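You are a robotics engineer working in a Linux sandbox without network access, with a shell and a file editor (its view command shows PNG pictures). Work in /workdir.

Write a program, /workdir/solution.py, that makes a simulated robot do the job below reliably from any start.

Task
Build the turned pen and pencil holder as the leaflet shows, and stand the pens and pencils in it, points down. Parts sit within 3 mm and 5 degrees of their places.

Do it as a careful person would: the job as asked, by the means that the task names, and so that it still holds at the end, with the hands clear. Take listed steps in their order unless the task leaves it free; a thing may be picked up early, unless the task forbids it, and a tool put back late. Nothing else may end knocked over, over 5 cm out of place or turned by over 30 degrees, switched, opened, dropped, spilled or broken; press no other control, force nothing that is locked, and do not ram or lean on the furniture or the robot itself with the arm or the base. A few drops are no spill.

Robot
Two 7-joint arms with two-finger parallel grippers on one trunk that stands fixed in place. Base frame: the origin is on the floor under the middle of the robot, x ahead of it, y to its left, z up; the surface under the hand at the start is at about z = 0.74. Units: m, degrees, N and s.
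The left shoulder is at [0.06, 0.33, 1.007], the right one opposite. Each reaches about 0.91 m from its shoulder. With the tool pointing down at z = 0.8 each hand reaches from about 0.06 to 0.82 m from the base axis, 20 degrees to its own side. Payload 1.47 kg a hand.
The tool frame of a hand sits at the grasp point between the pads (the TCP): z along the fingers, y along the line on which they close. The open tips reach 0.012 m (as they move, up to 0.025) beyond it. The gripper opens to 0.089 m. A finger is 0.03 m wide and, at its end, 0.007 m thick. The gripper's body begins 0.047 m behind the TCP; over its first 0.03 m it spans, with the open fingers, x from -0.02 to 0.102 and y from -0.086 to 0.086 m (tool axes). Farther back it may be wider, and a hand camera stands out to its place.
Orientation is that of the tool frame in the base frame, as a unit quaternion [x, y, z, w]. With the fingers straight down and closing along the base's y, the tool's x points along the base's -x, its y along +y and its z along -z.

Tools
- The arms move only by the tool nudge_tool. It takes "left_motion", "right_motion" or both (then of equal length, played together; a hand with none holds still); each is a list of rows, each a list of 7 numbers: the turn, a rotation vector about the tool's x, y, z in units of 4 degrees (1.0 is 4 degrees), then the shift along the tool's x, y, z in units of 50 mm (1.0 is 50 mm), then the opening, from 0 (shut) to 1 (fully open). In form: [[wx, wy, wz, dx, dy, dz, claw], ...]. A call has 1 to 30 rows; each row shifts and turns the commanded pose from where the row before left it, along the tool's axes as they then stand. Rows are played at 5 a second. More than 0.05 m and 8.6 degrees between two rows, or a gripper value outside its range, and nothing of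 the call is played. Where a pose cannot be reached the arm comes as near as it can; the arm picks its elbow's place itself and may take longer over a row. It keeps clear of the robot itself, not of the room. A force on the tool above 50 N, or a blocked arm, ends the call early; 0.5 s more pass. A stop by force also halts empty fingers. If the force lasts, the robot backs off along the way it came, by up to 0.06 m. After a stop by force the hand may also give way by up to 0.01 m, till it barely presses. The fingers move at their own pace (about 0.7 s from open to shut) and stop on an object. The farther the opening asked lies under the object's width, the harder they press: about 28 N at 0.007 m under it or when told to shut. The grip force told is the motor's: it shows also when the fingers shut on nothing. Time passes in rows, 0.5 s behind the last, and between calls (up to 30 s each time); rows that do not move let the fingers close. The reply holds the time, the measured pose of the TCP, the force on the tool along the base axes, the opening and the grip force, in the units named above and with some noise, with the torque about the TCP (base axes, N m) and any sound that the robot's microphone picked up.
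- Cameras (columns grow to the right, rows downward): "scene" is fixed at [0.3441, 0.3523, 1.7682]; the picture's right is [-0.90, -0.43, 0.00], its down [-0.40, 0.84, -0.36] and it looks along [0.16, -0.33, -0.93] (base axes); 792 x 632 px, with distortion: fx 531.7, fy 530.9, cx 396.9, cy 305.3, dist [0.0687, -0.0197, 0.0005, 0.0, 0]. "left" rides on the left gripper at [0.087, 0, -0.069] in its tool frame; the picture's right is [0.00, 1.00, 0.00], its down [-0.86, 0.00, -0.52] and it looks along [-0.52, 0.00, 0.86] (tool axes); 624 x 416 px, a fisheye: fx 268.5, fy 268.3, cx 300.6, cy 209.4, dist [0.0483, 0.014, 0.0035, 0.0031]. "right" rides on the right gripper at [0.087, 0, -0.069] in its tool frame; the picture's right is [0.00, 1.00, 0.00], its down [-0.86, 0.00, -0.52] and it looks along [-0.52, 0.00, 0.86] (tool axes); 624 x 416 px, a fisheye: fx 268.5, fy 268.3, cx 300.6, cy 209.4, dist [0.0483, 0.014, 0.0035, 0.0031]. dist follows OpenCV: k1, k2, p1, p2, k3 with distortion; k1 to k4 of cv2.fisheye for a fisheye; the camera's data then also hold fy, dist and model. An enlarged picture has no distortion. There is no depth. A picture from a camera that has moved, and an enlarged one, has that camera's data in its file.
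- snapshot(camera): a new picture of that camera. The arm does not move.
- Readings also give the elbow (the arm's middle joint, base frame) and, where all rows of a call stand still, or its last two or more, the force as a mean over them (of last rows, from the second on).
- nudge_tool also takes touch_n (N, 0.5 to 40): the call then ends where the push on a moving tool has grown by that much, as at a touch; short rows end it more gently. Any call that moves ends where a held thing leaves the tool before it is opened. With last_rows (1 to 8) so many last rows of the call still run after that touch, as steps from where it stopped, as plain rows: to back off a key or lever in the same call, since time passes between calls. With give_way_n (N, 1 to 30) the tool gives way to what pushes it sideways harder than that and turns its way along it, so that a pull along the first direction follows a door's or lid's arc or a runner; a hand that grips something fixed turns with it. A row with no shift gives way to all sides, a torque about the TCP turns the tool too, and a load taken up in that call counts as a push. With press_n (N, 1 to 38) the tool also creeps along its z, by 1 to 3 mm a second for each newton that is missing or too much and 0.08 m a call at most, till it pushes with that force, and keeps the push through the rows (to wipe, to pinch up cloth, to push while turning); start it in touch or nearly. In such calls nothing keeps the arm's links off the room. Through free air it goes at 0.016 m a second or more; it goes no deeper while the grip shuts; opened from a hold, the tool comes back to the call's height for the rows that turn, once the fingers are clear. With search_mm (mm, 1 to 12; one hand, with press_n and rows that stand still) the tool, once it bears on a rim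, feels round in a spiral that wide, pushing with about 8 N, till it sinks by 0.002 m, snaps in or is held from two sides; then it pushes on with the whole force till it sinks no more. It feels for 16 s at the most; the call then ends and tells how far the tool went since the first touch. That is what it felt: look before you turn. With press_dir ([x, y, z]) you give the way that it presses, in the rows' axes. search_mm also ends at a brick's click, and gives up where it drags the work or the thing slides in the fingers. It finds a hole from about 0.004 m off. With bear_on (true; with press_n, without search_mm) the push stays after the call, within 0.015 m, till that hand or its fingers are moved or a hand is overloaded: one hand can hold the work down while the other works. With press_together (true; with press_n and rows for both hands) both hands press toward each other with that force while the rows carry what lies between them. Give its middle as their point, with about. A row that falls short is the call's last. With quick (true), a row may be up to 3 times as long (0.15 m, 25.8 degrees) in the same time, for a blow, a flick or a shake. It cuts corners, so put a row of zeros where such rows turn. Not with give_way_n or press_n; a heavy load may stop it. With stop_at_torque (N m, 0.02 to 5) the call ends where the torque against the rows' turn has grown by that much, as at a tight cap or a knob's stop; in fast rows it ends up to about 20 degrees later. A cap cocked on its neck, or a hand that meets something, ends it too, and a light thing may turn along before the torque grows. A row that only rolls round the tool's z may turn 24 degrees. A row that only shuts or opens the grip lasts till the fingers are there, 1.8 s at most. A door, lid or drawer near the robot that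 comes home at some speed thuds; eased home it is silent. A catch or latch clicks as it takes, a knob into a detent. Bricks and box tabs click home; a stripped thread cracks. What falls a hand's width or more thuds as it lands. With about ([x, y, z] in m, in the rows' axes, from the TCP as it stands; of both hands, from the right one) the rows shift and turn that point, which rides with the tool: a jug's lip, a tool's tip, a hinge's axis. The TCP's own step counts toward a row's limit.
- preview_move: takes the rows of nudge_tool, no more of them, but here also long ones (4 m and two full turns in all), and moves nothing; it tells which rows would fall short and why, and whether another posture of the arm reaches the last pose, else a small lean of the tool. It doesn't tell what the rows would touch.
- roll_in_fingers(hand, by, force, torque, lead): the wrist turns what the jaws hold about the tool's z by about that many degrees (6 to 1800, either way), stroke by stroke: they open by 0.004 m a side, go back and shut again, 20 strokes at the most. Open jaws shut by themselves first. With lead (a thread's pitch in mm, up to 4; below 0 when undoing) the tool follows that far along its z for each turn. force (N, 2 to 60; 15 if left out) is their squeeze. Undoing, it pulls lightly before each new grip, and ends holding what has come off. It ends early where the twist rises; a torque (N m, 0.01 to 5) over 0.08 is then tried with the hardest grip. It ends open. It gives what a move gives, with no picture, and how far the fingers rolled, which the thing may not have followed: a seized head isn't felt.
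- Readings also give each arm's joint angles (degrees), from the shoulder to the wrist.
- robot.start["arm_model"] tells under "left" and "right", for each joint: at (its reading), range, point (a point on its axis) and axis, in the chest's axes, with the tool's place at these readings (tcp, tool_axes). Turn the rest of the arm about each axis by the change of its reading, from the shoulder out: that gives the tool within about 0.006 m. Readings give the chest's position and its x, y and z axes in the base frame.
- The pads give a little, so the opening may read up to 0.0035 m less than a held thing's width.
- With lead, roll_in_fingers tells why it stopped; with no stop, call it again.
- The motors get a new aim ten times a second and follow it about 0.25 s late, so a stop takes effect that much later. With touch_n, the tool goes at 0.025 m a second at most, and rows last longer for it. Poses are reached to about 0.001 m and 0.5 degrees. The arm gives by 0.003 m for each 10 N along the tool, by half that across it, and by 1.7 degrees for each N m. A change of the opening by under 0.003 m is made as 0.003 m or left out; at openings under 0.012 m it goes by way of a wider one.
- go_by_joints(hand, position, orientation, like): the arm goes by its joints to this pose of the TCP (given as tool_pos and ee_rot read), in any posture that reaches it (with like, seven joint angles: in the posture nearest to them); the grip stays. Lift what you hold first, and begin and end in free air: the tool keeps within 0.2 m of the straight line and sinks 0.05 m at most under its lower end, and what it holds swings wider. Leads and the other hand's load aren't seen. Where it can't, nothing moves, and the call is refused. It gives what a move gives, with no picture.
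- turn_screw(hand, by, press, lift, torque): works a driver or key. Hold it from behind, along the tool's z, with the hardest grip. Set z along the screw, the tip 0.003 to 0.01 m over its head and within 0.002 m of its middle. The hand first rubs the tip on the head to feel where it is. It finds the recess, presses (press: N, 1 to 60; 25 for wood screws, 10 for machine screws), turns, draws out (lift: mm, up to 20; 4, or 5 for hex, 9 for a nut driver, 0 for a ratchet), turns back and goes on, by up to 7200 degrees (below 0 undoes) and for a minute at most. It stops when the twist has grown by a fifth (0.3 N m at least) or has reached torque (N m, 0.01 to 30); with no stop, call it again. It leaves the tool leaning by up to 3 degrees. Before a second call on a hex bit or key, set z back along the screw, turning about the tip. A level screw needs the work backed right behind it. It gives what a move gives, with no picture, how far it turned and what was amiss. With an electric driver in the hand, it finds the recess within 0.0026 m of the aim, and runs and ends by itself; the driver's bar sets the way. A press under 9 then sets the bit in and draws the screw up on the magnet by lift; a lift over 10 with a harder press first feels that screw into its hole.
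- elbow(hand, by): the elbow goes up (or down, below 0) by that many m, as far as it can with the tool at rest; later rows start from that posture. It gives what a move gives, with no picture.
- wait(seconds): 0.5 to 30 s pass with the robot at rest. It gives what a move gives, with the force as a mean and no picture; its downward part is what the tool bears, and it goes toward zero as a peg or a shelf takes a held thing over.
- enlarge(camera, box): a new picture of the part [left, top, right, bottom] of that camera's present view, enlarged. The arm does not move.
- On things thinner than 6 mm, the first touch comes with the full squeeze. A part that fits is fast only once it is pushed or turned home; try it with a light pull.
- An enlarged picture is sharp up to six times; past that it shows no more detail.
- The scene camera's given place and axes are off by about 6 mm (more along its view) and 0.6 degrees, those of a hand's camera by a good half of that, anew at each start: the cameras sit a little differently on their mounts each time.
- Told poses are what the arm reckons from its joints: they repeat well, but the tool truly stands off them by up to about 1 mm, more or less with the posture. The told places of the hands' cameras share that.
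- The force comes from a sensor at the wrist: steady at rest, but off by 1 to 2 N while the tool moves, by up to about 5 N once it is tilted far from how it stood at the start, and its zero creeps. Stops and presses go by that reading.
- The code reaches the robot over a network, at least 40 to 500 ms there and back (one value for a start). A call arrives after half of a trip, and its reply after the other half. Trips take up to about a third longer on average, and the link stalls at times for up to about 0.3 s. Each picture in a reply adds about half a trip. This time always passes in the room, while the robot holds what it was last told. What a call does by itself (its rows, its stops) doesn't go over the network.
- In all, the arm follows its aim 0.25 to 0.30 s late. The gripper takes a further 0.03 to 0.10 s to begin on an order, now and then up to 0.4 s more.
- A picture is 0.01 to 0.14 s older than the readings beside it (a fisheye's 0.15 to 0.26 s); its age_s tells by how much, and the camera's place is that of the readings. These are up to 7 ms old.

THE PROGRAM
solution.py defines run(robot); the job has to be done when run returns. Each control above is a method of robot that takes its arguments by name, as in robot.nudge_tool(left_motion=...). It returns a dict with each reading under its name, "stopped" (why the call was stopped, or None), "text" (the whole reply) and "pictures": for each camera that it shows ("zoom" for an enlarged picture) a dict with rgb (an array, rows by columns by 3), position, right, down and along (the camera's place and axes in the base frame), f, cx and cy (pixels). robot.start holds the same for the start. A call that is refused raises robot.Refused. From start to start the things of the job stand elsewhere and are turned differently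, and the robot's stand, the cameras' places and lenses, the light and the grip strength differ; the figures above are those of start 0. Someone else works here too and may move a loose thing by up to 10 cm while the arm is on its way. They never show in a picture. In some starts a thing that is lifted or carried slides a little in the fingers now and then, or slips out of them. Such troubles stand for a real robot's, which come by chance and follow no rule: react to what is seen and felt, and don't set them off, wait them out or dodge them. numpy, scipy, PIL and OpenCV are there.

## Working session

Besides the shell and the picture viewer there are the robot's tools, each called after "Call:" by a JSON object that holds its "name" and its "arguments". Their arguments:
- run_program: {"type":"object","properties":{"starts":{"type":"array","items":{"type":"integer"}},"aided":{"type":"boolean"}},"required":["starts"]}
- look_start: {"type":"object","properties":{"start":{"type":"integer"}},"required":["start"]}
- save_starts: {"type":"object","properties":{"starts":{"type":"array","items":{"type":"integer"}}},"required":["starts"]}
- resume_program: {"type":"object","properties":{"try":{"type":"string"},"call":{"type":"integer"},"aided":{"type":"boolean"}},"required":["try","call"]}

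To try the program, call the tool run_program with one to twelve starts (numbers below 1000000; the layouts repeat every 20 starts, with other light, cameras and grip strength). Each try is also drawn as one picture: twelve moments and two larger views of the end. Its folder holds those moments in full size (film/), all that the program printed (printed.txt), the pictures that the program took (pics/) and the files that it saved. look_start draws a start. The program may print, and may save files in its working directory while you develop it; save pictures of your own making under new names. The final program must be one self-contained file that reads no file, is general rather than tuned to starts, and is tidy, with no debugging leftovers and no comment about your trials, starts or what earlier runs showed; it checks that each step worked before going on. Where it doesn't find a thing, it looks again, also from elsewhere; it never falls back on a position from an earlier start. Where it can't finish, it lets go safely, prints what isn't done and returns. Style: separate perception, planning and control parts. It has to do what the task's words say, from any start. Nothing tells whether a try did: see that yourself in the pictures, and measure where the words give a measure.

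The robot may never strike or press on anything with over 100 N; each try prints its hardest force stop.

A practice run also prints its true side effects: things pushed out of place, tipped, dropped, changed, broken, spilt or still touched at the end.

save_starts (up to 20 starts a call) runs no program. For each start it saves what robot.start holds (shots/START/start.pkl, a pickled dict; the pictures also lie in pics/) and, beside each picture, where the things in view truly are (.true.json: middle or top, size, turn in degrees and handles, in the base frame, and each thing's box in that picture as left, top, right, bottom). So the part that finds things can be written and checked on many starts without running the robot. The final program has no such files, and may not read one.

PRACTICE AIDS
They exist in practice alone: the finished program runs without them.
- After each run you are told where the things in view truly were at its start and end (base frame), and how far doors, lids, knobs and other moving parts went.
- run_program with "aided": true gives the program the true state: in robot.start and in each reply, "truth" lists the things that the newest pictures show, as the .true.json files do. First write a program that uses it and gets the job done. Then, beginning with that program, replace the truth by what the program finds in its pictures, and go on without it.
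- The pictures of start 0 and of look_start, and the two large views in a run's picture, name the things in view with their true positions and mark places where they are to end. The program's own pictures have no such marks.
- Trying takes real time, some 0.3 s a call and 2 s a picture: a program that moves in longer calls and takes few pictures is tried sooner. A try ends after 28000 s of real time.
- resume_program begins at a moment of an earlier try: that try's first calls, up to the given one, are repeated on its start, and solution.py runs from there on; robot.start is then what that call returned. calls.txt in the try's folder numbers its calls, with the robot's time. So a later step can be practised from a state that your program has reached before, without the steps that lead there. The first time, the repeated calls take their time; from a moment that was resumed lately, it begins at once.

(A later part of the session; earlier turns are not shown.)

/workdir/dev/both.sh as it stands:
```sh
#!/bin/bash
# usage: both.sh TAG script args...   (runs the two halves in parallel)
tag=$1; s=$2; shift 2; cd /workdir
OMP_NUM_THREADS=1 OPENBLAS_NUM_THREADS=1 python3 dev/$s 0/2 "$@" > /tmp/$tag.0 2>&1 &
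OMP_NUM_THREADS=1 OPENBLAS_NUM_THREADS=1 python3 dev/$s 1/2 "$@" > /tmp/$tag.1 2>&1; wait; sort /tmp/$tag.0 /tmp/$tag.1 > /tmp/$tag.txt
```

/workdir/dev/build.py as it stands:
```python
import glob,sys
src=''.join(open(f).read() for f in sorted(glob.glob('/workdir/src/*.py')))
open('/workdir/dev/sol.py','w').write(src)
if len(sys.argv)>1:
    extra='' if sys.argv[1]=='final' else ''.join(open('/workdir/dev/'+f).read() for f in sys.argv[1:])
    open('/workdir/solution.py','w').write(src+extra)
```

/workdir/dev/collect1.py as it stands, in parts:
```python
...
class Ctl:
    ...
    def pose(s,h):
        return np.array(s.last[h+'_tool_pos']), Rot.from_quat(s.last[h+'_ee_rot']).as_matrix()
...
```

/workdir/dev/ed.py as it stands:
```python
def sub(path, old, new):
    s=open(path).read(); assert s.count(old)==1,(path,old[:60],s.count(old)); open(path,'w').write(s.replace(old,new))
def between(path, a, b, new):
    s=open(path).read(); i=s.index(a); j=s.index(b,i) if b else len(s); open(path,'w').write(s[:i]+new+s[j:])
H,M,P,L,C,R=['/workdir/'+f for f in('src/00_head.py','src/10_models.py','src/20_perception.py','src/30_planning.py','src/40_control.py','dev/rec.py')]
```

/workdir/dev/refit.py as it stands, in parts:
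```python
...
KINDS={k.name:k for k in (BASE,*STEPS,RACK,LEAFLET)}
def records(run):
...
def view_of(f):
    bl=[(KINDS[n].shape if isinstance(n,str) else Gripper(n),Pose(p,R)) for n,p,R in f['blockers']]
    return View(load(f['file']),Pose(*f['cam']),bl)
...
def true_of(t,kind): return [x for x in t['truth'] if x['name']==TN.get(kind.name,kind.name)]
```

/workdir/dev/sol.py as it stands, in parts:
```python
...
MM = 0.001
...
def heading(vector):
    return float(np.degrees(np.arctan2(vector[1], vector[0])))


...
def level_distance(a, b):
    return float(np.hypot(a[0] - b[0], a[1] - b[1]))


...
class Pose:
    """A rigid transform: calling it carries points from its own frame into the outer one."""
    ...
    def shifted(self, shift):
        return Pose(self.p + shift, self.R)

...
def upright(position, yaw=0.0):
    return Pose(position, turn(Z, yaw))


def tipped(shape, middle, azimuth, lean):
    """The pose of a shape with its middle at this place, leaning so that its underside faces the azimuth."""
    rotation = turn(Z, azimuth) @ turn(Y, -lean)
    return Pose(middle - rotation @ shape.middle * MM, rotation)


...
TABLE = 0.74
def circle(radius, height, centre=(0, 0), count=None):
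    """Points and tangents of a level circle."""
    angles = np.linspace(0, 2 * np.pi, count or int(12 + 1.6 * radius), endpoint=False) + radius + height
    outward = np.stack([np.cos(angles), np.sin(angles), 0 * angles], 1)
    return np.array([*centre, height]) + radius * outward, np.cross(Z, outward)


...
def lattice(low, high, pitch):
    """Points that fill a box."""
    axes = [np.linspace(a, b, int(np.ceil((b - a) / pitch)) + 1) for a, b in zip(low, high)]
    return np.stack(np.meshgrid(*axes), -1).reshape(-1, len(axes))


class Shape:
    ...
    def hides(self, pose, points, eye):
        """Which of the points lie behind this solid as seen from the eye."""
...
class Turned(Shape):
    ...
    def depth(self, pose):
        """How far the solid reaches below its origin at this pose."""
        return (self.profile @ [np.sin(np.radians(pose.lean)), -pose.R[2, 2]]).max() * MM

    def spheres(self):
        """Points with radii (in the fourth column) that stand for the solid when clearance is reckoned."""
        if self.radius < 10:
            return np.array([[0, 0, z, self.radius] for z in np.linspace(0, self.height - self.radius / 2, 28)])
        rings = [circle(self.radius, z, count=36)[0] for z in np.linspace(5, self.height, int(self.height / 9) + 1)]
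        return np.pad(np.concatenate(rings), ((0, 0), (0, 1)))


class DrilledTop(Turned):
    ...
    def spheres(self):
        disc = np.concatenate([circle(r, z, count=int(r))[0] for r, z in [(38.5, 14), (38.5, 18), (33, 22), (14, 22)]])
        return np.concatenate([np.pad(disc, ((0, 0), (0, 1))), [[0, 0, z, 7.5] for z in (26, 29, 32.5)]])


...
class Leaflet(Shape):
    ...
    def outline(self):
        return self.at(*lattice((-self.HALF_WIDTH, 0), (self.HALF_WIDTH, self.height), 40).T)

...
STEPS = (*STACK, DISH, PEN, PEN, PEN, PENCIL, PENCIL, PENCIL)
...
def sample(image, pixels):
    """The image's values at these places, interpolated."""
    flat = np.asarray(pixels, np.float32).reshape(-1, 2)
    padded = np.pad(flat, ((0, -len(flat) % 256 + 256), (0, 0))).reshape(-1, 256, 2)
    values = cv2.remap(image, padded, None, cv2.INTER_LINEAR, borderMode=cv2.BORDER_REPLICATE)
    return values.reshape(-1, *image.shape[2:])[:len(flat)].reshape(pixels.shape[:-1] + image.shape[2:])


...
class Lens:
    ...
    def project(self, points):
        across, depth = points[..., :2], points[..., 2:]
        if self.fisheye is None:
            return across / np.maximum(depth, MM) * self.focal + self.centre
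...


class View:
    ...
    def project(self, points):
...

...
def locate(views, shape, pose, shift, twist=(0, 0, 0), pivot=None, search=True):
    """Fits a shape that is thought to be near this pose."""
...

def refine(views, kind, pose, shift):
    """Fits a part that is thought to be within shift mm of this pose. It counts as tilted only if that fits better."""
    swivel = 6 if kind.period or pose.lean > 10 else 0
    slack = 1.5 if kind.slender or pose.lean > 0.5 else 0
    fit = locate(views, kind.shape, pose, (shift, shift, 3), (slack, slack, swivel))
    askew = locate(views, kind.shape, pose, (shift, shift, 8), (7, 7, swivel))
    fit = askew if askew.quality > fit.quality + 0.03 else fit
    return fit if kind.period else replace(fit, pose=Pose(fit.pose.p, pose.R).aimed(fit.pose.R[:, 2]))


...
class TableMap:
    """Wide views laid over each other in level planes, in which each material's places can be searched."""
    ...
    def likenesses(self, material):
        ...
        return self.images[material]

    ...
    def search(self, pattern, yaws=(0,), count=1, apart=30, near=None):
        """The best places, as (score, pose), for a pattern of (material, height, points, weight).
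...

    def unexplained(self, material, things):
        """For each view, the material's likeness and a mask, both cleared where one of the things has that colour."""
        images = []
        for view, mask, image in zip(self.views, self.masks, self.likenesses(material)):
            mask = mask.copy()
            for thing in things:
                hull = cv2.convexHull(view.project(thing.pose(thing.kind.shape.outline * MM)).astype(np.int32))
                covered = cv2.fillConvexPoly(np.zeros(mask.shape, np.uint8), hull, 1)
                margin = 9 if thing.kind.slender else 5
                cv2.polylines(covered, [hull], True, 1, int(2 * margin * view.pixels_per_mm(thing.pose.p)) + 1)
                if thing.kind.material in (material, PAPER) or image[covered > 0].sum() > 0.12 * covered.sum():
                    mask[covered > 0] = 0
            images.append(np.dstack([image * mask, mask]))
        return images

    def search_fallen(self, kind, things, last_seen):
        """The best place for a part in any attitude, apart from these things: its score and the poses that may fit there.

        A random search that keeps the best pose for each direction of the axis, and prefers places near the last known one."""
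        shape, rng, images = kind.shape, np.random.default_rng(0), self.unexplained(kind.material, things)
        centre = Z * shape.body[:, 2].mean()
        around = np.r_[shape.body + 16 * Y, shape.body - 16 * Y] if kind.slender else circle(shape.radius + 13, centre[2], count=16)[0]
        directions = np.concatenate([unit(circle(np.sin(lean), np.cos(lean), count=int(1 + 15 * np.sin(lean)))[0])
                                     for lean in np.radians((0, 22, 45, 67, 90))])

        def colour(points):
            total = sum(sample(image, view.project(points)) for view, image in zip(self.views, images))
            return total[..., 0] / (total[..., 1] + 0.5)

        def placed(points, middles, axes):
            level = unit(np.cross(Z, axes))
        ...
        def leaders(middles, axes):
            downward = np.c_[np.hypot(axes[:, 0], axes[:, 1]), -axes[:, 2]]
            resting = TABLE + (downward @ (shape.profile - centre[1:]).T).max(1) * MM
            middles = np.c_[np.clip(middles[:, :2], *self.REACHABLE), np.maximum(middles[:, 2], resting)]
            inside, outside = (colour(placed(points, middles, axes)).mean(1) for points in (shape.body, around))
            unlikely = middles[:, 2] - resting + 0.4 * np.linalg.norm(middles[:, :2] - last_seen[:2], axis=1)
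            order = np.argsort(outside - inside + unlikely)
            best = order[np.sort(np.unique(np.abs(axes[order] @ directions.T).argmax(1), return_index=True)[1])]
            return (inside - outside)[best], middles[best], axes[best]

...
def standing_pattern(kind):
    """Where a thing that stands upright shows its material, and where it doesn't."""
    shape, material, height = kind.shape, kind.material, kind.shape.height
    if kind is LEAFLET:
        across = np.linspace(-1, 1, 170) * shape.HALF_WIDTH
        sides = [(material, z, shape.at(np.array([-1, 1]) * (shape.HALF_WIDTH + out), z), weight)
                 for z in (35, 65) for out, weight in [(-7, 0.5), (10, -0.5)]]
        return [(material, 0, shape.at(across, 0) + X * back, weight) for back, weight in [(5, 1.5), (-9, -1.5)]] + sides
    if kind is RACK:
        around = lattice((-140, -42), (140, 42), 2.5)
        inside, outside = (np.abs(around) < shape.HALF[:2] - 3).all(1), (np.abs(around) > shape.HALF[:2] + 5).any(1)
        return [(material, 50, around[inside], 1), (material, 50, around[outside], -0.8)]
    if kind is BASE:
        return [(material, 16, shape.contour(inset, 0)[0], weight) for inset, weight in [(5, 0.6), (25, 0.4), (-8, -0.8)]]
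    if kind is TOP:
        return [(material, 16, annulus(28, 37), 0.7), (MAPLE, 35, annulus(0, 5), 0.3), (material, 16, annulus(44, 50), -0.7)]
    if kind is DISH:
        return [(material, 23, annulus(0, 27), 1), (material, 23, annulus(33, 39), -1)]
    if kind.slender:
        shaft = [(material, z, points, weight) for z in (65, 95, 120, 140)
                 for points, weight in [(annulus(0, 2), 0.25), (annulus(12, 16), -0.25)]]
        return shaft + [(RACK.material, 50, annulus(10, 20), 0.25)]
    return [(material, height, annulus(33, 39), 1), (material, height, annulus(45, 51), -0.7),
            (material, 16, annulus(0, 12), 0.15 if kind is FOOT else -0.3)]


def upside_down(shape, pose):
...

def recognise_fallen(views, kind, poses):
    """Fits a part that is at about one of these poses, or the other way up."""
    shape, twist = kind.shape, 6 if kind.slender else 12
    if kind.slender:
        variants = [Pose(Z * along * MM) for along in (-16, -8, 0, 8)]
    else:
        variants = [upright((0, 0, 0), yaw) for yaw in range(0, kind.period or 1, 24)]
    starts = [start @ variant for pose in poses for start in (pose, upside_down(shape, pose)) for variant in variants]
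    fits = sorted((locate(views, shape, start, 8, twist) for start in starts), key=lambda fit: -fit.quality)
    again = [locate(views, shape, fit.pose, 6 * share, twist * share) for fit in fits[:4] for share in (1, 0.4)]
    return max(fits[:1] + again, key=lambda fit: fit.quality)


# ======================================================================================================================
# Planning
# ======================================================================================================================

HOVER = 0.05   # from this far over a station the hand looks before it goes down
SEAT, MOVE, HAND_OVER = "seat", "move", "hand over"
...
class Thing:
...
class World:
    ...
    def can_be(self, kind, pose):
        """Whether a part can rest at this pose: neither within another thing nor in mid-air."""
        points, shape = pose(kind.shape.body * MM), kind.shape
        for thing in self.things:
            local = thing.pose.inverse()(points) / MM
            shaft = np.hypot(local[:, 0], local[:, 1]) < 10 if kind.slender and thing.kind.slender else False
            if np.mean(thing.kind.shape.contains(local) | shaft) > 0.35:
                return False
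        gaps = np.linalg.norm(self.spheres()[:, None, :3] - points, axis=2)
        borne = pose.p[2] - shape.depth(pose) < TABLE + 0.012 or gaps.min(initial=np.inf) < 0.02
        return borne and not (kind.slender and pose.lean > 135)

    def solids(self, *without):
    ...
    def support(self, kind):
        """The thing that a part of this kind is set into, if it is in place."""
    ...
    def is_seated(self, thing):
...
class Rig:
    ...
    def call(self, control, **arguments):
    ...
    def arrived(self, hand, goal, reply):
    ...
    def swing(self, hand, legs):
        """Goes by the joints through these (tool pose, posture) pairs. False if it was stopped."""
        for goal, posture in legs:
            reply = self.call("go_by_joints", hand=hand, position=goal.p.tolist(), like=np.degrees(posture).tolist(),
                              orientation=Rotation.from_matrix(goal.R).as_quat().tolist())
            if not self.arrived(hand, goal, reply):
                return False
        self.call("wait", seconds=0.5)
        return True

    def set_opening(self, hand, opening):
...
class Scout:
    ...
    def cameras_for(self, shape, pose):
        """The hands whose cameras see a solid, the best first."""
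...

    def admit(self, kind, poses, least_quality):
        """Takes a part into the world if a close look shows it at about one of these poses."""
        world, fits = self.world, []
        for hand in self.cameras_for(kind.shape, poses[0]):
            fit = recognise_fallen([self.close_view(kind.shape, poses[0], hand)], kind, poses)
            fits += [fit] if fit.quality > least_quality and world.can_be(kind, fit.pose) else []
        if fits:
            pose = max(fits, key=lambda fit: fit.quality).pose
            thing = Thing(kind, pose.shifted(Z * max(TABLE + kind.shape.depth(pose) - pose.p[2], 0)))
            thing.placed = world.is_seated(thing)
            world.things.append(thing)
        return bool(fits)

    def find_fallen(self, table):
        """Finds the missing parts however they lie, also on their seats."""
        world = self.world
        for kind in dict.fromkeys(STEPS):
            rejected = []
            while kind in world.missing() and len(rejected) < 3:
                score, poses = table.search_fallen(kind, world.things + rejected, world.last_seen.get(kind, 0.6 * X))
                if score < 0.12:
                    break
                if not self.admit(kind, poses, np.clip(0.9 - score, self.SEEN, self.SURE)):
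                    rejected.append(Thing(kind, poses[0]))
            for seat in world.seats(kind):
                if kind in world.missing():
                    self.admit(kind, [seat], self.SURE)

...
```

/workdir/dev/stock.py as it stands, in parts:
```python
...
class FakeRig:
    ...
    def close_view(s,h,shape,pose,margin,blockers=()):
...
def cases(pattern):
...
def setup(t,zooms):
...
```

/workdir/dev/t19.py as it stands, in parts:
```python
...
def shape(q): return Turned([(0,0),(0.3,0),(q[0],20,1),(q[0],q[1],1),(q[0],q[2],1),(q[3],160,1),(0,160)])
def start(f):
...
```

```bash
cd /workdir; time dev/both.sh base stock.py '0[12]*'; cut -c1-200 /tmp/base.txt
```

```text
015_start0 304 4 fair pen 6mm 91/90 5s nozoom
015_start0 522 4 BAD pencil 14mm 90/76 5s nozoom
015_start0 864 4 BAD pencil 21mm 102/77 4s nozoom
016_start40 107 8 ok cup foot 1mm 27/27 13s nozoom
016_start40 575 4 fair pen 5mm 89/90 6s 
016_start40 73 4 ok cup foot 1mm 26/27 13s 
016_start40 791 4 PHANTOM pencil 0.80,-0.25,0.83 lean0; MISSED pencil 0.63,-0.14,0.76 t74 3s nozoom
016_start40 820 8 ok pencil 2mm 74/74 6s nozoom
016_start42 120 4 BAD cup foot 12mm 151/0 16s nozoom
016_start42 1245 4 BAD tall maple ring 10mm 89/90; ok paper clip dish 1mm 25/25; MISSED pen 0.64,-0.21,0.82 t1 17s nozoom
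016_start42 1282 8 MISSED tall maple ring 0.99,0.39,0.78 t90; ok paper clip dish 2mm 25/25; MISSED pen 0.56,-0.21,0.82 t1 29s nozoom
016_start42 157 8  15s nozoom
016_start42 404 4 ok walnut band 1mm 24/23 13s nozoom
016_start42 441 8 ok walnut band 2mm 24/23 13s 
016_start42 532 4 BAD tall maple ring 11mm 92/90; MISSED pen 0.64,-0.21,0.82 t1 12s nozoom
016_start42 566 8 BAD tall maple ring 6mm 98/90 11s nozoom
016_start43 152 4 ok tall maple ring 2mm 46/47 11s nozoom
016_start43 179 8 ok tall maple ring 1mm 47/47 14s nozoom
016_start43 731 4 ok tall maple ring 1mm 47/47; ok paper clip dish 2mm 26/26 15s nozoom
017_start43 1227 4 MISSED pen 0.16,-0.33,0.01 t90; ok pencil 4mm 91/90 7s 
017_start43 1257 8 MISSED pen 0.16,-0.33,0.01 t90; BAD pencil 10mm 85/90 9s nozoom
017_start43 1346 4 MISSED pen 0.16,-0.33,0.01 t90; BAD pencil 16mm 91/90 7s nozoom
017_start43 1376 4 MISSED pen 0.16,-0.33,0.01 t90; ok pencil 1mm 89/90 7s nozoom
017_start43 153 4 ok tall maple ring 1mm 52/52 11s nozoom
017_start43 296 4 ok red band 1mm 13/13 10s 
017_start43 376 4 ok grooved cup rim 1mm 21/20 10s 
017_start43 459 4 ok drilled top 1mm 21/21 39s 
017_start43 619 4 PHANTOM pen 0.66,0.01,0.83 lean7; MISSED pen 0.16,-0.33,0.01 t90 6s nozoom
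017_start43 777 8 MISSED pen 0.16,-0.33,0.01 t90 7s nozoom
017_start45 322 4 ok grooved cup rim 0mm 162/162; MISSED pen 0.49,-0.36,0.82 t1 12s 
017_start45 622 4  11s nozoom
017_start45 70 4  16s 
017_start45 700 4 ok pen 1mm 90/90 5s 
017_start45 842 4 fair pen 7mm 96/90 6s 
017_start47 171 4 ok walnut band 2mm 20/19 12s nozoom
017_start47 201 8 ok walnut band 5mm 20/19; BAD pen 9mm 10/1 17s nozoom
017_start49 494 4 ok pen 4mm 88/90 6s 
017_start49 669 4 ok pen 4mm 89/90 5s 
017_start49 847 4 ok pencil 3mm 91/90 5s 
017_start49 937 4 ok pencil 3mm 91/90 5s 
018_start46 1019 4 ok pencil 1mm 90/90; ok pencil 2mm 90/90 7s 
018_start46 610 4 ok pencil 2mm 89/90 5s 
018_start46 677 4 ok pencil 2mm 90/90; PHANTOM pencil 0.54,-0.19,0.83 lean0; MISSED pencil 0.52,-0.19,0.79 t90 5s nozoom
018_start46 774 8 fair pencil 8mm 88/90; MISSED pencil 0.52,-0.19,0.79 t90 12s nozoom
021_start54 402 4 ok pencil 1mm 89/90 5s 
021_start54 598 4 ok pen 4mm 89/90; ok pencil 1mm 89/90 7s 
021_start54 752 4 ok pen 2mm 86/90; ok pencil 1mm 89/90; fair pencil 8mm 89/90 9s 
021_start54 832 4 ok pen 1mm 91/90; ok pen 1mm 90/90; ok pencil 1mm 90/90; ok pencil 5mm 91/90 11s nozoom
022_start61 365 4 ok pen 1mm 89/90 5s 
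023_start63 187 4 ok tall maple ring 1mm 22/22 10s 
023_start63 636 4 ok pen 2mm 67/69 6s 
023_start63 855 4 ok pencil 1mm 90/90 5s 
023_start65 223 4 ok tall maple ring 1mm 22/22 13s 
023_start65 350 4 ok grooved cup rim 1mm 180/180 6s 
023_start65 74 4  13s 
023_start67 159 4 ok walnut band 1mm 44/44 11s 
023_start67 417 4 ok grooved cup rim 1mm 180/180 5s 
023_start67 726 4 BAD pen 13mm 95/90 6s 
023_start67 913 4 ok pencil 4mm 88/90 6s 
024_start62 326 4 BAD pen 12mm 91/90 5s 
024_start62 363 4 ok pen 1mm 89/90; BAD pen 11mm 92/90 9s 
024_start62 639 4 ok pencil 2mm 76/76 6s 
024_start62 677 4 BAD pencil 14mm 106/79; PHANTOM pencil 0.55,-0.07,0.80 lean119; MISSED pencil 0.56,-0.03,0.77 t72 9s 
024_start62 710 8 ok pencil 1mm 72/72; ok pencil 2mm 79/79 9s 
024_start62 746 4 ok pencil 3mm 79/79; fair pencil 7mm 88/90; MISSED pencil 0.56,-0.03,0.77 t72 16s 
024_start62 777 8 ok pencil 1mm 79/79; ok pencil 2mm 91/90; MISSED pencil 0.56,-0.03,0.77 t72 21s 
024_start64 1017 8 ok pen 2mm 88/90; ok pencil 1mm 89/90; PHANTOM pencil 0.68,-0.24,0.78 lean59; MISSED pencil 0.64,-0.27,0.75 t86 12s nozoom
024_start64 356 4 ok pen 1mm 90/90 5s 
024_start64 395 4 ok pen 1mm 90/90; MISSED pen 0.61,-0.20,0.75 t90 12s 
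024_start64 422 8 fair pen 6mm 88/90; fair pen 7mm 97/90 10s nozoom
024_start64 558 4 ok pen 3mm 87/90 5s 
024_start64 758 4 ok pen 2mm 91/90; fair pencil 6mm 84/90 7s 
024_start64 799 4 ok pen 2mm 91/90; fair pencil 5mm 85/90; BAD pencil 16mm 99/90 8s 
024_start64 843 4 ok pen 2mm 91/90; fair pencil 6mm 84/90; BAD pencil 19mm 102/90; MISSED pencil 0.64,-0.27,0.75 t86 16s nozoom
024_start64 954 4 ok pen 2mm 91/90; BAD pencil 19mm 102/90; PHANTOM pencil 0.69,-0.24,0.80 lean132; MISSED pencil 0.64,-0.27,0.75 t86 11s 
024_start68 1490 4 MISSED pen 0.79,-0.21,0.74 t90; BAD pencil 11mm 103/90 10s 
024_start68 1528 8 MISSED pen 0.79,-0.21,0.74 t90; ok pencil 3mm 89/90 16s 
024_start68 1576 4 MISSED pen 0.79,-0.21,0.74 t90; ok pencil 1mm 95/96; PHANTOM pencil 0.78,0.51,0.75 lean89; MISSED pencil 0.66,-0.21,0.76 t90 10s nozoom
024_start68 1599 8 MISSED pen 0.79,-0.21,0.74 t90; ok pencil 2mm 97/96; PHANTOM pencil 0.73,0.51,0.75 lean93; MISSED pencil 0.66,-0.21,0.76 t90 19s nozoom
024_start68 1672 4 PHANTOM pen 0.77,-0.20,0.78 lean113; MISSED pen 0.79,-0.21,0.74 t90; ok pencil 4mm 87/90; PHANTOM pencil 0.67,0.51,0.75 lean93; MISSED pencil 0.66,-0.21,0.76 t90 13s nozoom
024_start68 1707 8 MISSED pen 0.79,-0.21,0.74 t90; fair pencil 7mm 92/90; MISSED pencil 0.66,-0.21,0.76 t90 27s 
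024_start68 1928 4 PHANTOM pen 0.61,-0.09,0.83 lean6; MISSED pen 0.79,-0.21,0.74 t90; ok pencil 3mm 87/90 5s 
024_start68 427 4 fair pen 7mm 109/104 5s 
024_start68 468 4 fair pen 6mm 109/104; MISSED pen 0.79,-0.21,0.74 t90 9s 
024_start68 500 8 fair pen 5mm 107/104; BAD pen 10mm 98/90 9s 
024_start68 540 4 ok pen 2mm 90/90; fair pen 6mm 109/104; MISSED pen 0.79,-0.21,0.74 t90 14s 
024_start68 571 8 ok pen 2mm 105/104; ok pen 4mm 89/90; MISSED pen 0.79,-0.21,0.74 t90 18s 
024_start68 673 4 ok pen 2mm 90/90; MISSED pen 0.79,-0.21,0.74 t90 10s 
024_start68 698 8 ok pen 4mm 88/90; MISSED pen 0.79,-0.21,0.74 t90 13s 
024_start68 761 4 ok pen 2mm 88/90; MISSED pen 0.79,-0.21,0.74 t90 8s 
024_start68 788 8 ok pen 3mm 89/90; fair pen 8mm 96/90 9s nozoom
024_start68 945 4 MISSED pen 0.79,-0.21,0.74 t90 7s 
024_start68 970 8 PHANTOM pen 0.78,-0.19,0.80 lean126; MISSED pen 0.79,-0.21,0.74 t90 6s 
024_start74 1079 4 ok pencil 4mm 89/90 5s 
024_start74 1162 4 ok pencil 3mm 89/90 4s 
024_start74 300 4 ok pen 2mm 89/90 6s 
024_start74 347 4 ok pen 2mm 90/90; PHANTOM pencil 0.67,-0.13,0.82 lean21; MISSED pencil 0.65,-0.12,0.85 t23 11s 
024_start74 382 8 ok pen 4mm 90/90; ok pencil 2mm 23/23 10s 
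024_start74 465 4 ok pen 1mm 89/90; ok pen 2mm 89/90; ok pencil 3mm 23/23 10s 
024_start74 509 4 ok pen 1mm 90/90; ok pen 3mm 89/90; ok pen 5mm 91/90; ok pencil 5mm 23/23 12s 
024_start74 640 4 ok pen 5mm 92/90; fair pen 6mm 89/90; MISSED pencil 0.66,-0.11,0.85 t23 17s nozoom
024_start74 693 4 ok pen 4mm 90/90; fair pen 6mm 95/90; PHANTOM pencil 0.63,0.17,0.83 lean9; MISSED pencil 0.66,-0.11,0.85 t23 14s nozoom
024_start74 885 4 ok pencil 1mm 90/90; MISSED pencil 0.66,-0.11,0.85 t24 14s nozoom
024_start74 968 4 ok pencil 1mm 89/90; ok pencil 4mm 89/90 7s 
[(('BAD', False), 1), (('BAD', True), 8), (('MISSED', False), 1), (('MISSED', True), 17), (('PHANTOM', True), 6), (('fair', True), 8), (('ok', False), 10), (('ok', True), 40)]
[(('BAD', False), 3), (('BAD', True), 6), (('MISSED', True), 26), (('PHANTOM', True), 8), (('fair', True), 11), (('ok', False), 12), (('ok', True), 31)]
real	9m6.648s
user	17m36.394s
sys	0m5.209s
```

```bash
cd /workdir/dev && python3 - <<'E'
from ed import *
sub(P,'''    def unexplained(self, material, things):''','''    def support(self, kind, pose, solids):
        """From 0 to 1, how well the colours suit a part at this pose, as far as these solids don't hide it."""
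        points, suited, seen = pose(kind.shape.body * MM), 0, 1
        for view, mask, image in zip(self.views, self.masks, self.likenesses(kind.material)):
            pixels = view.project(points)
            weights = sample(mask, pixels) * ~np.any([shape.hides(place, points, view.pose.p) for shape, place in solids], 0)
            suited, seen = suited + weights @ sample(image, pixels), seen + weights.sum()
        return float(suited / seen)

    def unexplained(self, material, things):''')
sub(M,'''lattice((-self.HALF_WIDTH, 0), (self.HALF_WIDTH, self.height), 40).T)''','''lattice((-self.HALF_WIDTH, 25), (self.HALF_WIDTH, self.height), 40).T)''')
E
cd /workdir; python3 dev/build.py; cat > dev/t36.py <<'E'
# candidates of the fallen search: per-view and joint fits, with colour support
from stock import *
def err(t,k,p):
    m=p(k.shape.middle*MM); x=min(true_of(t,k),key=lambda x:np.linalg.norm(m-x['centre']),default=None)
    return (np.linalg.norm(m-x['centre'])/MM,p.lean-x['tilt'],x['tilt']) if x else (999,0,0)
part,parts=map(int,sys.argv[1].split('/')); R=[]
for i,(run,t,zooms) in enumerate(cases(sys.argv[2])):
    if i%parts!=part: continue
    w,S,wides=setup(t,zooms); table=TableMap(wides)
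    for k in dict.fromkeys(STEPS):
        for x in true_of(t,k):
            if x['tilt']<8 and not any(th.kind is k and level_distance(th.middle,x['centre'])<.012 for th in w.things): w.things.append(Thing(k,upright([*x['centre'][:2],x['foot_top_z'][0]],x['yaw'])))
    for k in dict.fromkeys(STEPS):
        n=sum(x['tilt']>8 for x in true_of(t,k)); rej=[]
        for _ in range(n+1 if n else 0):
            score,poses=table.search_fallen(k,w.things+rej,w.last_seen.get(k,.6*X))
            if score<.1: break
            hands=S.cameras_for(k.shape,poses[0]); m0=S.rig.miss; V=[S.close_view(k.shape,poses[0],h) for h in hands]
            fits=[recognise_fallen([v],k,poses) for v in V]; J=recognise_fallen(V,k,poses) if len(V)>1 else fits[0]
            f=lambda F:'q%.2f c%.2f e%.0f/%.0f%s'%(F.quality,table.support(k,F.pose,w.solids()),*err(t,k,F.pose)[:2],'' if w.can_be(k,F.pose) else 'X')
            print(run[:3],run[-2:],t['n'],k.name[:6],'t%d'%err(t,k,poses[0])[2],'s%.2f e%.0f'%(score,err(t,k,poses[0])[0]),'|',' ; '.join(map(f,fits)),'| J',f(J),'nz' if S.rig.miss>m0 else '',flush=True)
            rej.append(Thing(k,J.pose if err(t,k,J.pose)[0]<15 else poses[0]))
E
time dev/both.sh c1 t36.py '0[12]*'; wc -l /tmp/c1.txt
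```

```text
226 /tmp/c1.txt
real	9m34.121s
user	17m42.273s
sys	0m13.799s
```

```bash
cd /workdir; python3 - <<'E'
import re,numpy as np
rows=[]
for l in open('/tmp/c1.txt'):
    p=l.split('|')
    if len(p)<3: print(l); continue
    g=lambda s:[(float(a),float(b),int(c),int(d),x=='X') for a,b,c,d,x in re.findall(r'q([\d.]+) c([\d.]+) e(\d+)/(-?\d+)(X?)',s)]
    rows.append((l,'pen' in p[0],float(re.search(r's([\d.]+) e',p[0])[1]),int(re.search(r' e(\d+)',p[0])[1]),g(p[1]),g(p[2])[0]))
for pen in (1,0):
    R=[r for r in rows if r[1]==pen and r[3]<20]
    for name,F in (('single',[max(r[4]) for r in R]),('single+c',[max(r[4],key=lambda f:f[0]+.5*f[1]) for r in R]),('joint',[r[5] for r in R]),('all+c',[max(r[4]+[r[5]],key=lambda f:f[0]+.5*f[1]) for r in R])):
        F=np.array(F); print(pen,name,len(F),'err',np.percentile(F[:,2],[50,75,90,97]),'tilt',np.percentile(abs(F[:,3]),[50,75,90,97]),'q',np.percentile(F[:,0],[3,10,50]).round(2),'c',np.percentile(F[:,1],[3,10,50]).round(2))
    F=np.array([r[5] for r in rows if r[1]==pen and r[5][2]>=20]); print('wrong',len(F),'q',np.percentile(F[:,0],[50,90,100]),'c',np.percentile(F[:,1],[50,90,100]))
print('--- near, joint poor'); [print(r[0].strip()[:170]) for r in rows if r[3]<20 and (r[5][2]>5 or abs(r[5][3])>3 or r[5][0]<.38 or r[5][1]<.4)]
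print('--- far, strong'); [print(r[0].strip()[:170]) for r in rows if r[3]>=20 and r[5][1]>.25]
E
```

```text
1 single 123 err [ 6.   9.5 15.  21. ] tilt [  1.     5.    13.6  133.34] q [0.47 0.48 0.55] c [0.29 0.4  0.67]
1 single+c 123 err [ 5.    9.   13.8  20.34] tilt [  1.     5.    11.8  133.34] q [0.46 0.48 0.55] c [0.38 0.48 0.69]
1 joint 123 err [ 4.    7.   13.8  17.34] tilt [ 1.    2.5   7.8  21.04] q [0.35 0.38 0.46] c [0.39 0.5  0.75]
1 all+c 123 err [ 5.    8.   13.   19.34] tilt [  1.     5.    10.8  133.34] q [0.45 0.47 0.55] c [0.38 0.48 0.71]
wrong 49 q [0.39 0.53 0.67] c [0.2   0.634 0.73 ]
0 single 23 err [1.   2.5  4.   8.36] tilt [0.   0.5  1.   2.02] q [0.47 0.54 0.6 ] c [0.27 0.61 0.85]
0 single+c 23 err [1.   2.5  4.   8.36] tilt [0.   0.5  1.   2.02] q [0.47 0.54 0.6 ] c [0.27 0.61 0.85]
0 joint 23 err [2.   3.   4.   6.38] tilt [0.   0.5  1.   2.68] q [0.34 0.36 0.45] c [0.29 0.62 0.85]
0 all+c 23 err [1.   2.5  4.   8.36] tilt [0.   0.5  1.   2.02] q [0.47 0.54 0.6 ] c [0.27 0.61 0.85]
wrong 24 q [0.27  0.474 0.55 ] c [0.78  0.937 0.95 ]
--- near, joint poor
015 t0 304 pen t90 s0.64 e5 | q0.55 c0.61 e6/1 ; q0.49 c0.60 e6/0 | J q0.50 c0.60 e6/0 nz
015 t0 522 pencil t76 s0.50 e2 | q0.71 c0.60 e11/14 | J q0.71 c0.60 e11/14 nz
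015 t0 864 pencil t77 s0.61 e3 | q0.67 c0.65 e21/25 | J q0.67 c0.65 e21/25 nz
016 40 575 pen t90 s0.61 e2 | q0.45 c0.74 e4/-0 ; q0.51 c0.65 e8/-1 | J q0.37 c0.74 e2/0
016 40 73 cup fo t27 s0.69 e6 | q0.53 c0.86 e1/-0 ; q0.50 c0.86 e3/-0 | J q0.33 c0.86 e3/-0
016 42 1245 tall m t90 s0.30 e16 | q0.36 c0.79 e11/4 | J q0.36 c0.79 e11/4 nz
017 43 1227 pencil t90 s0.69 e2 | q0.56 c0.57 e5/1 ; q0.53 c0.67 e8/-2 | J q0.55 c0.54 e16/-6
017 43 1257 pencil t90 s0.75 e3 | q0.55 c0.55 e9/-5 | J q0.55 c0.55 e9/-5
017 47 171 walnut t19 s0.23 e3 | q0.46 c0.31 e7/144 ; q0.58 c0.29 e4/1 | J q0.48 c0.30 e4/0 nz
017 47 201 walnut t19 s0.23 e4 | q0.46 c0.26 e5/139 ; q0.63 c0.22 e7/1 | J q0.44 c0.27 e4/1 nz
018 46 677 pencil t90 s0.33 e17 | q0.58 c0.79 e2/-2 ; q0.40 c0.57 e12/-1 | J q0.45 c0.74 e4/-5 nz
021 54 598 pen t90 s0.74 e5 | q0.48 c0.53 e7/-1 | J q0.48 c0.53 e7/-1
021 54 752 pen t90 s0.73 e4 | q0.49 c0.70 e2/-4 | J q0.49 c0.70 e2/-4
023 63 187 tall m t22 s0.70 e12 | q0.57 c0.95 e1/0 ; q0.49 c0.94 e1/1 | J q0.35 c0.95 e1/0
023 63 636 pen t69 s0.72 e6 | q0.50 c0.81 e1/-2 ; q0.47 c0.81 e5/-0 | J q0.37 c0.76 e4/-1
023 67 726 pen t90 s0.79 e6 | q0.49 c0.75 e10/2 ; q0.56 c0.76 e13/5 | J q0.42 c0.77 e6/1
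023 67 913 pencil t90 s0.72 e8 | q0.63 c0.78 e4/1 ; q0.68 c0.78 e7/-2 | J q0.58 c0.73 e9/3
024 62 326 pen t90 s0.73 e3 | q0.53 c0.55 e14/1 | J q0.53 c0.55 e14/1
024 62 363 pen t90 s0.73 e3 | q0.52 c0.52 e15/2 | J q0.52 c0.52 e15/2
024 62 639 pencil t76 s0.76 e9 | q0.61 c0.85 e1/-2 ; q0.65 c0.77 e2/-0 | J q0.51 c0.75 e6/-1
024 62 677 pencil t79 s0.74 e11 | q0.59 c0.77 e14/27 ; q0.58 c0.82 e3/-3 | J q0.43 c0.80 e7/-1
024 62 710 pencil t79 s0.55 e13 | q0.72 c0.67 e13/10X | J q0.72 c0.67 e13/10X
024 62 746 pencil t79 s0.74 e11 | q0.61 c0.81 e3/-3 ; q0.65 c0.79 e3/-0 | J q0.46 c0.78 e8/-1
024 64 1017 pen t90 s0.65 e5 | q0.48 c0.71 e7/-2 | J q0.48 c0.71 e7/-2
024 64 422 pen t90 s0.29 e11 | q0.48 c0.69 e7/-2 | J q0.48 c0.69 e7/-2
024 64 558 pen t90 s0.62 e4 | q0.48 c0.49 e7/1 | J q0.48 c0.49 e7/1
024 64 799 pen t90 s0.63 e4 | q0.47 c0.38 e8/1 | J q0.47 c0.38 e8/1
024 64 799 pencil t90 s0.31 e4 | q0.58 c0.35 e14/9 | J q0.58 c0.35 e14/9
024 64 843 pencil t90 s0.35 e13 | q0.54 c0.40 e11/12 | J q0.54 c0.40 e11/12
024 64 954 pen t90 s0.64 e14 | q0.48 c0.38 e8/1 | J q0.48 c0.38 e8/1
024 64 954 pencil t90 s0.40 e11 | q0.52 c0.28 e14/7 | J q0.52 c0.28 e14/7
024 68 1490 pen t90 s0.75 e9 | q0.55 c0.67 e20/18 ; q0.38 c0.80 e2/-0 | J q0.40 c0.66 e20/19 nz
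024 68 1528 pen t90 s0.81 e5 | q0.55 c0.74 e4/6 ; q0.37 c0.82 e8/-2 | J q0.34 c0.78 e1/0
024 68 1576 pen t90 s0.78 e7 | q0.51 c0.81 e13/14 ; q0.53 c0.67 e22/3 | J q0.42 c0.78 e17/2 nz
024 68 1576 pencil t90 s0.40 e6 | q0.72 c0.37 e14/6X ; q0.51 c0.27 e12/-0X | J q0.49 c0.50 e9/5X
024 68 1599 pen t90 s0.83 e5 | q0.54 c0.43 e21/11 ; q0.38 c0.83 e9/-2 | J q0.38 c0.79 e4/5 nz
024 68 1599 pencil t90 s0.49 e4 | q0.69 c0.48 e15/11X | J q0.69 c0.48 e15/11X
024 68 1672 pen t90 s0.78 e6 | q0.49 c0.71 e21/9 ; q0.39 c0.81 e4/0 | J q0.38 c0.66 e19/19 nz
024 68 1707 pen t90 s0.82 e5 | q0.54 c0.69 e10/8 ; q0.56 c0.52 e20/1 | J q0.36 c0.84 e9/-0 nz
024 68 1707 pencil t90 s0.49 e3 | q0.68 c0.54 e13/9X | J q0.68 c0.54 e13/9X
024 68 1928 pen t90 s0.77 e11 | q0.54 c0.81 e19/14 ; q0.55 c0.67 e27/4 | J q0.40 c0.79 e12/2 nz
024 68 427 pen t104 s0.68 e2 | q0.57 c0.68 e4/5 ; q0.46 c0.70 e4/0 | J q0.43 c0.70 e4/5
024 68 468 pen t104 s0.67 e13 | q0.57 c0.77 e2/5 | J q0.57 c0.77 e2/5
024 68 500 pen t104 s0.72 e5 | q0.54 c0.48 e10/3 | J q0.54 c0.48 e10/3
024 68 500 pen t90 s0.84 e5 | q0.52 c0.73 e8/8 ; q0.40 c0.85 e4/-0 | J q0.35 c0.82 e1/-0
024 68 540 pen t90 s0.78 e5 | q0.51 c0.76 e6/-1 ; q0.42 c0.77 e16/1 | J q0.29 c0.76 e6/-0
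024 68 571 pen t104 s0.72 e11 | q0.53 c0.51 e9/3 | J q0.53 c0.51 e9/3
024 68 571 pen t90 s0.83 e5 | q0.52 c0.76 e9/-1 ; q0.43 c0.84 e3/-1 | J q0.35 c0.76 e10/1
024 68 673 pen t90 s0.77 e6 | q0.50 c0.81 e6/-1 ; q0.40 c0.79 e6/0 | J q0.35 c0.73 e18/1
024 68 698 pen t90 s0.82 e6 | q0.52 c0.77 e10/-2 ; q0.43 c0.85 e6/-1 | J q0.34 c0.68 e16/2
024 68 761 pen t90 s0.76 e5 | q0.46 c0.77 e8/1 ; q0.41 c0.76 e16/-2 | J q0.38 c0.80 e11/-3
024 68 788 pen t90 s0.82 e5 | q0.50 c0.76 e7/-2 ; q0.55 c0.63 e19/1 | J q0.38 c0.73 e7/8 nz
024 68 945 pen t90 s0.77 e9 | q0.53 c0.68 e21/16 ; q0.52 c0.67 e24/3 | J q0.41 c0.78 e16/3 nz
024 74 382 pencil t23 s0.52 e1 | q0.72 c0.25 e7/132X ; q0.66 c0.50 e2/0 | J q0.57 c0.53 e6/134X
024 74 509 pen t90 s0.76 e4 | q0.51 c0.78 e3/-3 ; q0.48 c0.70 e3/6 | J q0.37 c0.81 e2/0
024 74 509 pencil t23 s0.52 e9 | q0.65 c0.45 e5/135X ; q0.59 c0.50 e5/0 | J q0.36 c0.48 e6/134X
024 74 693 pen t90 s0.70 e6 | q0.52 c0.78 e5/0 ; q0.49 c0.71 e2/2 | J q0.43 c0.78 e6/1
024 74 693 pencil t23 s0.53 e11 | q0.64 c0.50 e8/134X ; q0.60 c0.34 e7/133X | J q0.36 c0.49 e7/1
024 74 885 pencil t24 s0.54 e12 | q0.72 c0.53 e6/133X ; q0.57 c0.45 e2/0 | J q0.38 c0.53 e6/133X
--- far, strong
015 t0 522 pencil t76 s0.46 e585 | q0.49 c0.23 e586/55X ; q0.57 c0.24 e589/-11X | J q0.37 c0.28 e578/49X nz
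015 t0 864 pencil t1 s0.41 e659 | q0.44 c0.73 e642/123X ; q0.25 c0.01 e669/122X | J q0.32 c0.73 e662/123X nz
016 40 107 cup fo t27 s0.39 e547 | q0.24 c0.76 e565/55 | J q0.24 c0.76 e565/55 nz
016 40 73 cup fo t27 s0.40 e542 | q0.14 c0.90 e557/70 ; q0.33 c0.82 e553/135 | J q0.18 c0.86 e565/135 nz
016 42 1245 tall m t90 s0.43 e849 | q0.15 c0.87 e877/-4 ; q0.18 c0.74 e857/63 | J q0.14 c0.89 e863/5
016 42 1282 tall m t90 s0.43 e23 | q0.42 c0.94 e6/-1 | J q0.42 c0.94 e6/-1 nz
016 42 1282 tall m t90 s0.60 e1094 | q0.19 c0.93 e1091/-7X | J q0.19 c0.93 e1091/-7X
016 42 441 walnut t23 s0.21 e139 | q0.65 c0.26 e143/-23X ; q0.71 c0.10 e148/-23 | J q0.46 c0.28 e144/-22X
016 42 532 tall m t90 s0.31 e28 | q0.54 c0.92 e11/1 | J q0.54 c0.92 e11/1 nz
016 42 532 tall m t90 s0.43 e850 | q0.14 c0.87 e876/9X ; q0.17 c0.80 e849/21 | J q0.14 c0.92 e862/7
016 42 566 tall m t90 s0.10 e22 | q0.41 c0.95 e7/-0 | J q0.41 c0.95 e7/-0 nz
016 42 566 tall m t90 s0.40 e25 | q0.43 c0.95 e8/-7 | J q0.43 c0.95 e8/-7 nz
016 43 152 tall m t47 s0.39 e423 | q0.30 c0.80 e433/22 ; q0.35 c0.94 e420/70 | J q0.25 c0.88 e433/36X nz
016 43 179 tall m t47 s0.41 e397 | q0.28 c0.83 e390/33 | J q0.28 c0.83 e390/33 nz
016 43 731 tall m t47 s0.40 e422 | q0.26 c0.74 e433/52 ; q0.33 c0.92 e412/71 | J q0.27 c0.86 e403/15 nz
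017 43 153 tall m t52 s0.39 e379 | q0.30 c0.64 e379/10X ; q0.31 c0.74 e396/67 | J q0.25 c0.68 e382/10 nz
017 43 376 groove t20 s0.44 e528 | q0.29 c0.85 e524/47X ; q0.34 c0.89 e523/69 | J q0.27 c0.84 e512/52 nz
017 43 459 drille t21 s0.31 e414 | q0.51 c0.48 e409/69X | J q0.51 c0.48 e409/69X nz
017 45 322 groove t162 s0.45 e432 | q0.28 c0.94 e436/-74 | J q0.28 c0.94 e436/-74 nz
018 46 677 pencil t90 s0.77 e33 | q0.47 c0.73 e14/-1 ; q0.46 c0.66 e8/4 | J q0.42 c0.75 e8/2 nz
018 46 774 pencil t90 s0.79 e21 | q0.60 c0.75 e8/-2 ; q0.52 c0.53 e3/-1 | J q0.44 c0.68 e10/0
023 63 187 tall m t22 s0.38 e379 | q0.31 c0.69 e377/41 ; q0.30 c0.88 e404/93 | J q0.22 c0.79 e385/46 nz
023 63 855 pencil t90 s0.36 e866 | q0.51 c0.29 e860/2 ; q0.39 c0.69 e863/-1 | J q0.42 c0.42 e864/1 nz
023 65 223 tall m t22 s0.41 e610 | q0.28 c0.77 e602/66 | J q0.28 c0.77 e602/66 nz
023 65 350 groove t180 s0.44 e369 | q0.23 c0.90 e349/-69 ; q0.24 c0.88 e352/-81 | J q0.23 c0.94 e359/-74 nz
023 67 417 groove t180 s0.46 e596 | q0.28 c0.87 e621/-62 ; q0.28 c0.83 e591/-72 | J q0.23 c0.95 e608/-73 nz
024 62 677 pencil t79 s0.41 e38 | q0.46 c0.36 e46/47 ; q0.25 c0.31 e39/53 | J q0.28 c0.40 e40/40
024 62 677 pencil t79 s0.64 e50 | q0.46 c0.48 e38/59X ; q0.22 c0.23 e41/-32 | J q0.31 c0.42 e59/58X
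024 62 710 pencil t72 s0.30 e764 | q0.54 c0.26 e769/31 | J q0.54 c0.26 e769/31 nz
024 62 746 pencil t72 s0.27 e56 | q0.54 c0.34 e66/-52 ; q0.24 c0.21 e59/81X | J q0.30 c0.33 e69/81X
024 62 746 pencil t79 s0.44 e49 | q0.47 c0.38 e59/90X ; q0.24 c0.32 e45/-31 | J q0.29 c0.34 e71/91X
024 62 777 pencil t79 s0.37 e36 | q0.39 c0.52 e41/34 ; q0.24 c0.19 e54/55 | J q0.31 c0.51 e38/43
024 62 777 pencil t79 s0.64 e40 | q0.24 c0.35 e36/65X | J q0.24 c0.35 e36/65X
024 64 799 pencil t90 s0.29 e77 | q0.34 c0.00 e101/43X ; q0.70 c0.31 e80/44 | J q0.44 c0.31 e75/41 nz
024 68 1490 pencil t90 s0.36 e29 | q0.52 c0.41 e7/-11 ; q0.55 c0.21 e15/13 | J q0.43 c0.31 e17/7X
024 68 540 pen t90 s0.69 e37 | q0.55 c0.58 e42/23 ; q0.28 c0.51 e51/24X | J q0.33 c0.72 e22/27 nz
024 68 571 pen t90 s0.52 e42 | q0.41 c0.73 e6/1 ; q0.34 c0.31 e32/8 | J q0.26 c0.54 e19/14
024 68 673 pen t90 s0.67 e50 | q0.59 c0.66 e45/45 ; q0.38 c0.57 e61/40 | J q0.43 c0.66 e47/41 nz
024 68 673 pen t90 s0.72 e43 | q0.54 c0.61 e42/22 ; q0.32 c0.53 e76/53X | J q0.39 c0.63 e74/54X nz
024 68 698 pen t90 s0.44 e49 | q0.44 c0.27 e47/39 ; q0.31 c0.00 e37/-40 | J q0.30 c0.33 e40/40
024 68 698 pen t90 s0.60 e52 | q0.43 c0.65 e22/-27 ; q0.36 c0.28 e58/30X | J q0.32 c0.51 e36/35 nz
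024 74 640 pencil t23 s0.52 e20 | q0.66 c0.50 e8/133X ; q0.49 c0.40 e6/130X | J q0.36 c0.49 e8/133X
```

```bash
cd /workdir/dev && python3 - <<'E'
from ed import *
sub(P,'''        around = np.r_[shape.body + 16 * Y, shape.body - 16 * Y] if kind.slender else circle(shape.radius + 13, centre[2], count=16)[0]
''','''        if kind.slender:
            sides = [shape.body + 16 * Y, shape.body - 16 * Y]
        else:
            sides = [circle(shape.radius + 13, centre[2], count=16)[0]]
''')
sub(P,'''            inside, outside = (colour(placed(points, middles, axes)).mean(1) for points in (shape.body, around))
''','''            inside, *beside = (colour(placed(points, middles, axes)).mean(1) for points in (shape.body, *sides))
            outside = np.max(beside, 0)
''')
between(P,'def recognise_fallen(',None,'''def recognise_fallen(views, kind, poses):
    """Fits a part that is at about one of these poses, or the other way up. One view tells little of a pen's height."""
    shape = kind.shape
    if kind.slender:
        variants = [Pose(Z * along * MM) for along in (-16, -8, 0, 8)]
    else:
        variants = [upright((0, 0, 0), yaw) for yaw in range(0, kind.period or 1, 24)]

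    def fitted(pose, share):
        free = (0 if lies_flat(kind, pose) else 0.35) if kind.slender else 1
        spread = share * np.array([1, 1, free])
        return locate(views, shape, pose, 8 * spread, (6 if kind.slender else 12) * spread[[2, 2, 0]])

    starts = [start @ variant for pose in poses for start in (pose, upside_down(shape, pose)) for variant in variants]
    fits = [fitted(start, 1) for start in starts if not (kind.slender and start.lean > 135)]
    fits.sort(key=lambda fit: -fit.quality)
    return max(fits[:1] + [fitted(fit.pose, share) for fit in fits[:4] for share in (0.8, 0.3)], key=lambda fit: fit.quality)
''')
sub(P,'''def refine(views, kind, pose, shift):
    """Fits a part that is thought to be within shift mm of this pose. It counts as tilted only if that fits better."""
    swivel = 6 if kind.period or pose.lean > 10 else 0
    slack = 1.5 if kind.slender or pose.lean > 0.5 else 0
    fit = locate(views, kind.shape, pose, (shift, shift, 3), (slack, slack, swivel))
    askew = locate(views, kind.shape, pose, (shift, shift, 8), (7, 7, swivel))
    fit = askew if askew.quality > fit.quality + 0.03 else fit
''','''def lies_flat(kind, pose):
    return kind.slender and abs(pose.lean - 90) < 0.1 and pose.p[2] < TABLE + (kind.shape.radius + 0.1) * MM


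def refine(views, kind, pose, shift):
    """Fits a part that is thought to be within shift mm of this pose. It counts as tilted only if that fits better."""
    swivel = 6 if kind.period or pose.lean > 10 else 0
    rise, slack, margin = (0, 0, 0.15) if lies_flat(kind, pose) else (3, 1.5 * (kind.slender or pose.lean > 0.5), 0.03)
    fit = locate(views, kind.shape, pose, (shift, shift, rise), (slack, slack, swivel))
    askew = locate(views, kind.shape, pose, (shift, shift, 8), (7, 7, swivel))
    fit = askew if askew.quality > fit.quality + margin else fit
''')
sub(L,'''        borne = pose.p[2] - shape.depth(pose) < TABLE + 0.012 or gaps.min(initial=np.inf) < 0.02
        return borne and not (kind.slender and pose.lean > 135)
''','''        return pose.p[2] - shape.depth(pose) < TABLE + 0.012 or gaps.min(initial=np.inf) < 0.02

    def settled(self, kind, pose):
        """This pose, or for a pen that is near the table and has nothing to rest on, the flat one under it."""
        if not kind.slender:
            return pose
        shape, points = kind.shape, pose(kind.shape.body * MM)
        gaps = np.linalg.norm(self.spheres()[:, None, :2] - points[:, :2], axis=2)
        if points[:, 2].max() > TABLE + (0.017 if gaps.min(initial=np.inf) < 0.015 else 0.04):
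            return pose
        return tipped(shape, [*points.mean(0)[:2], TABLE + shape.radius * MM], heading(-pose.R[:, 2]), 90)
''')
between(C,'    def admit(self','    def find_fallen','''    def admit(self, table, kind, poses, least_quality):
        """Takes a part into the world if a close look shows it at about one of these poses."""
        world, found = self.world, []
        for hand in self.cameras_for(kind.shape, poses[0]):
            view = self.close_view(kind.shape, poses[0], hand)
            fit = recognise_fallen([view], kind, [world.settled(kind, pose) for pose in poses])
            colour = table.support(kind, fit.pose, world.solids())
            if fit.quality > least_quality and colour > (0.3 if kind.slender else 0.1) and world.can_be(kind, fit.pose):
                found.append((fit.quality + 0.5 * colour, fit.pose))
        if found:
            pose = max(found, key=lambda entry: entry[0])[1]
            thing = Thing(kind, pose.shifted(Z * max(TABLE + kind.shape.depth(pose) - pose.p[2], 0)))
            thing.placed = world.is_seated(thing)
            world.things.append(thing)
        return bool(found)

''')
sub(C,'self.admit(kind, poses, np.clip','self.admit(table, kind, poses, np.clip')
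sub(C,'self.admit(kind, [seat]','self.admit(table, kind, [seat]')
sub(C,'''            if not self.arrived(hand, goal, reply):
                return False
        self.call("wait", seconds=0.5)
''','''            if not self.arrived(hand, goal, reply):
                if reply["stopped"] or not self.arrived(hand, goal, self.call("wait", seconds=0.5)):
                    return False
        self.call("wait", seconds=0.5)
''')
E
cd /workdir; python3 dev/build.py; cat > dev/t37.py <<'E'
# hover/grasp looks at lying pens: flat versus free fits
from stock import *
for d in sorted(glob.glob('/workdir/runs/0[12]*')):
    run=d.split('/')[-1]
    try: F=records(run)
    except Exception: continue
    for f in F:
        if f['tag']=='refine' and f['name'] in('pen','pencil') and Pose(*f['start']).lean>40:
            k=KINDS[f['name']]; p=Pose(*f['fit']); m=p(k.shape.middle*MM); x=min(true_of(f,k),key=lambda x:np.linalg.norm(m-x['centre']),default=None)
            if x is None or np.linalg.norm(m-x['centre'])>.025: continue
            v=view_of(f); flat=tipped(k.shape,[*x['centre'][:2],TABLE+k.shape.radius*MM],heading(-p.R[:,2]),90).shifted(np.array([.003,-.002,0]))
            a=locate([v],k.shape,flat,(10,10,0),(0,0,6)); b=locate([v],k.shape,flat,(10,10,8),(7,7,6)); e=lambda q:np.round((q(k.shape.middle*MM)-x['centre'])/MM,1)
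            print(run[:3],run[-2:],f['n'],k.name,'t%d z%.0f'%(x['tilt'],(x['centre'][2]-TABLE)/MM),'old %.2f'%f['q'],e(p),'flat %.2f'%a.quality,e(a.pose),'free %+.2f'%(b.quality-a.quality))
E
python3 dev/t37.py > /tmp/t37.txt; awk '{print}' /tmp/t37.txt | cut -c1-120 | awk 'NR%2==1' | head -60; wc -l /tmp/t37.txt
```

```text
0 /tmp/t37.txtTraceback (most recent call last):
  File "/workdir/dev/t37.py", line 8, in <module>
    if f['tag']=='refine' and f['name'] in('pen','pencil') and Pose(*f['start']).lean>40:
       ~^^^^^^^
KeyError: 'tag'
```

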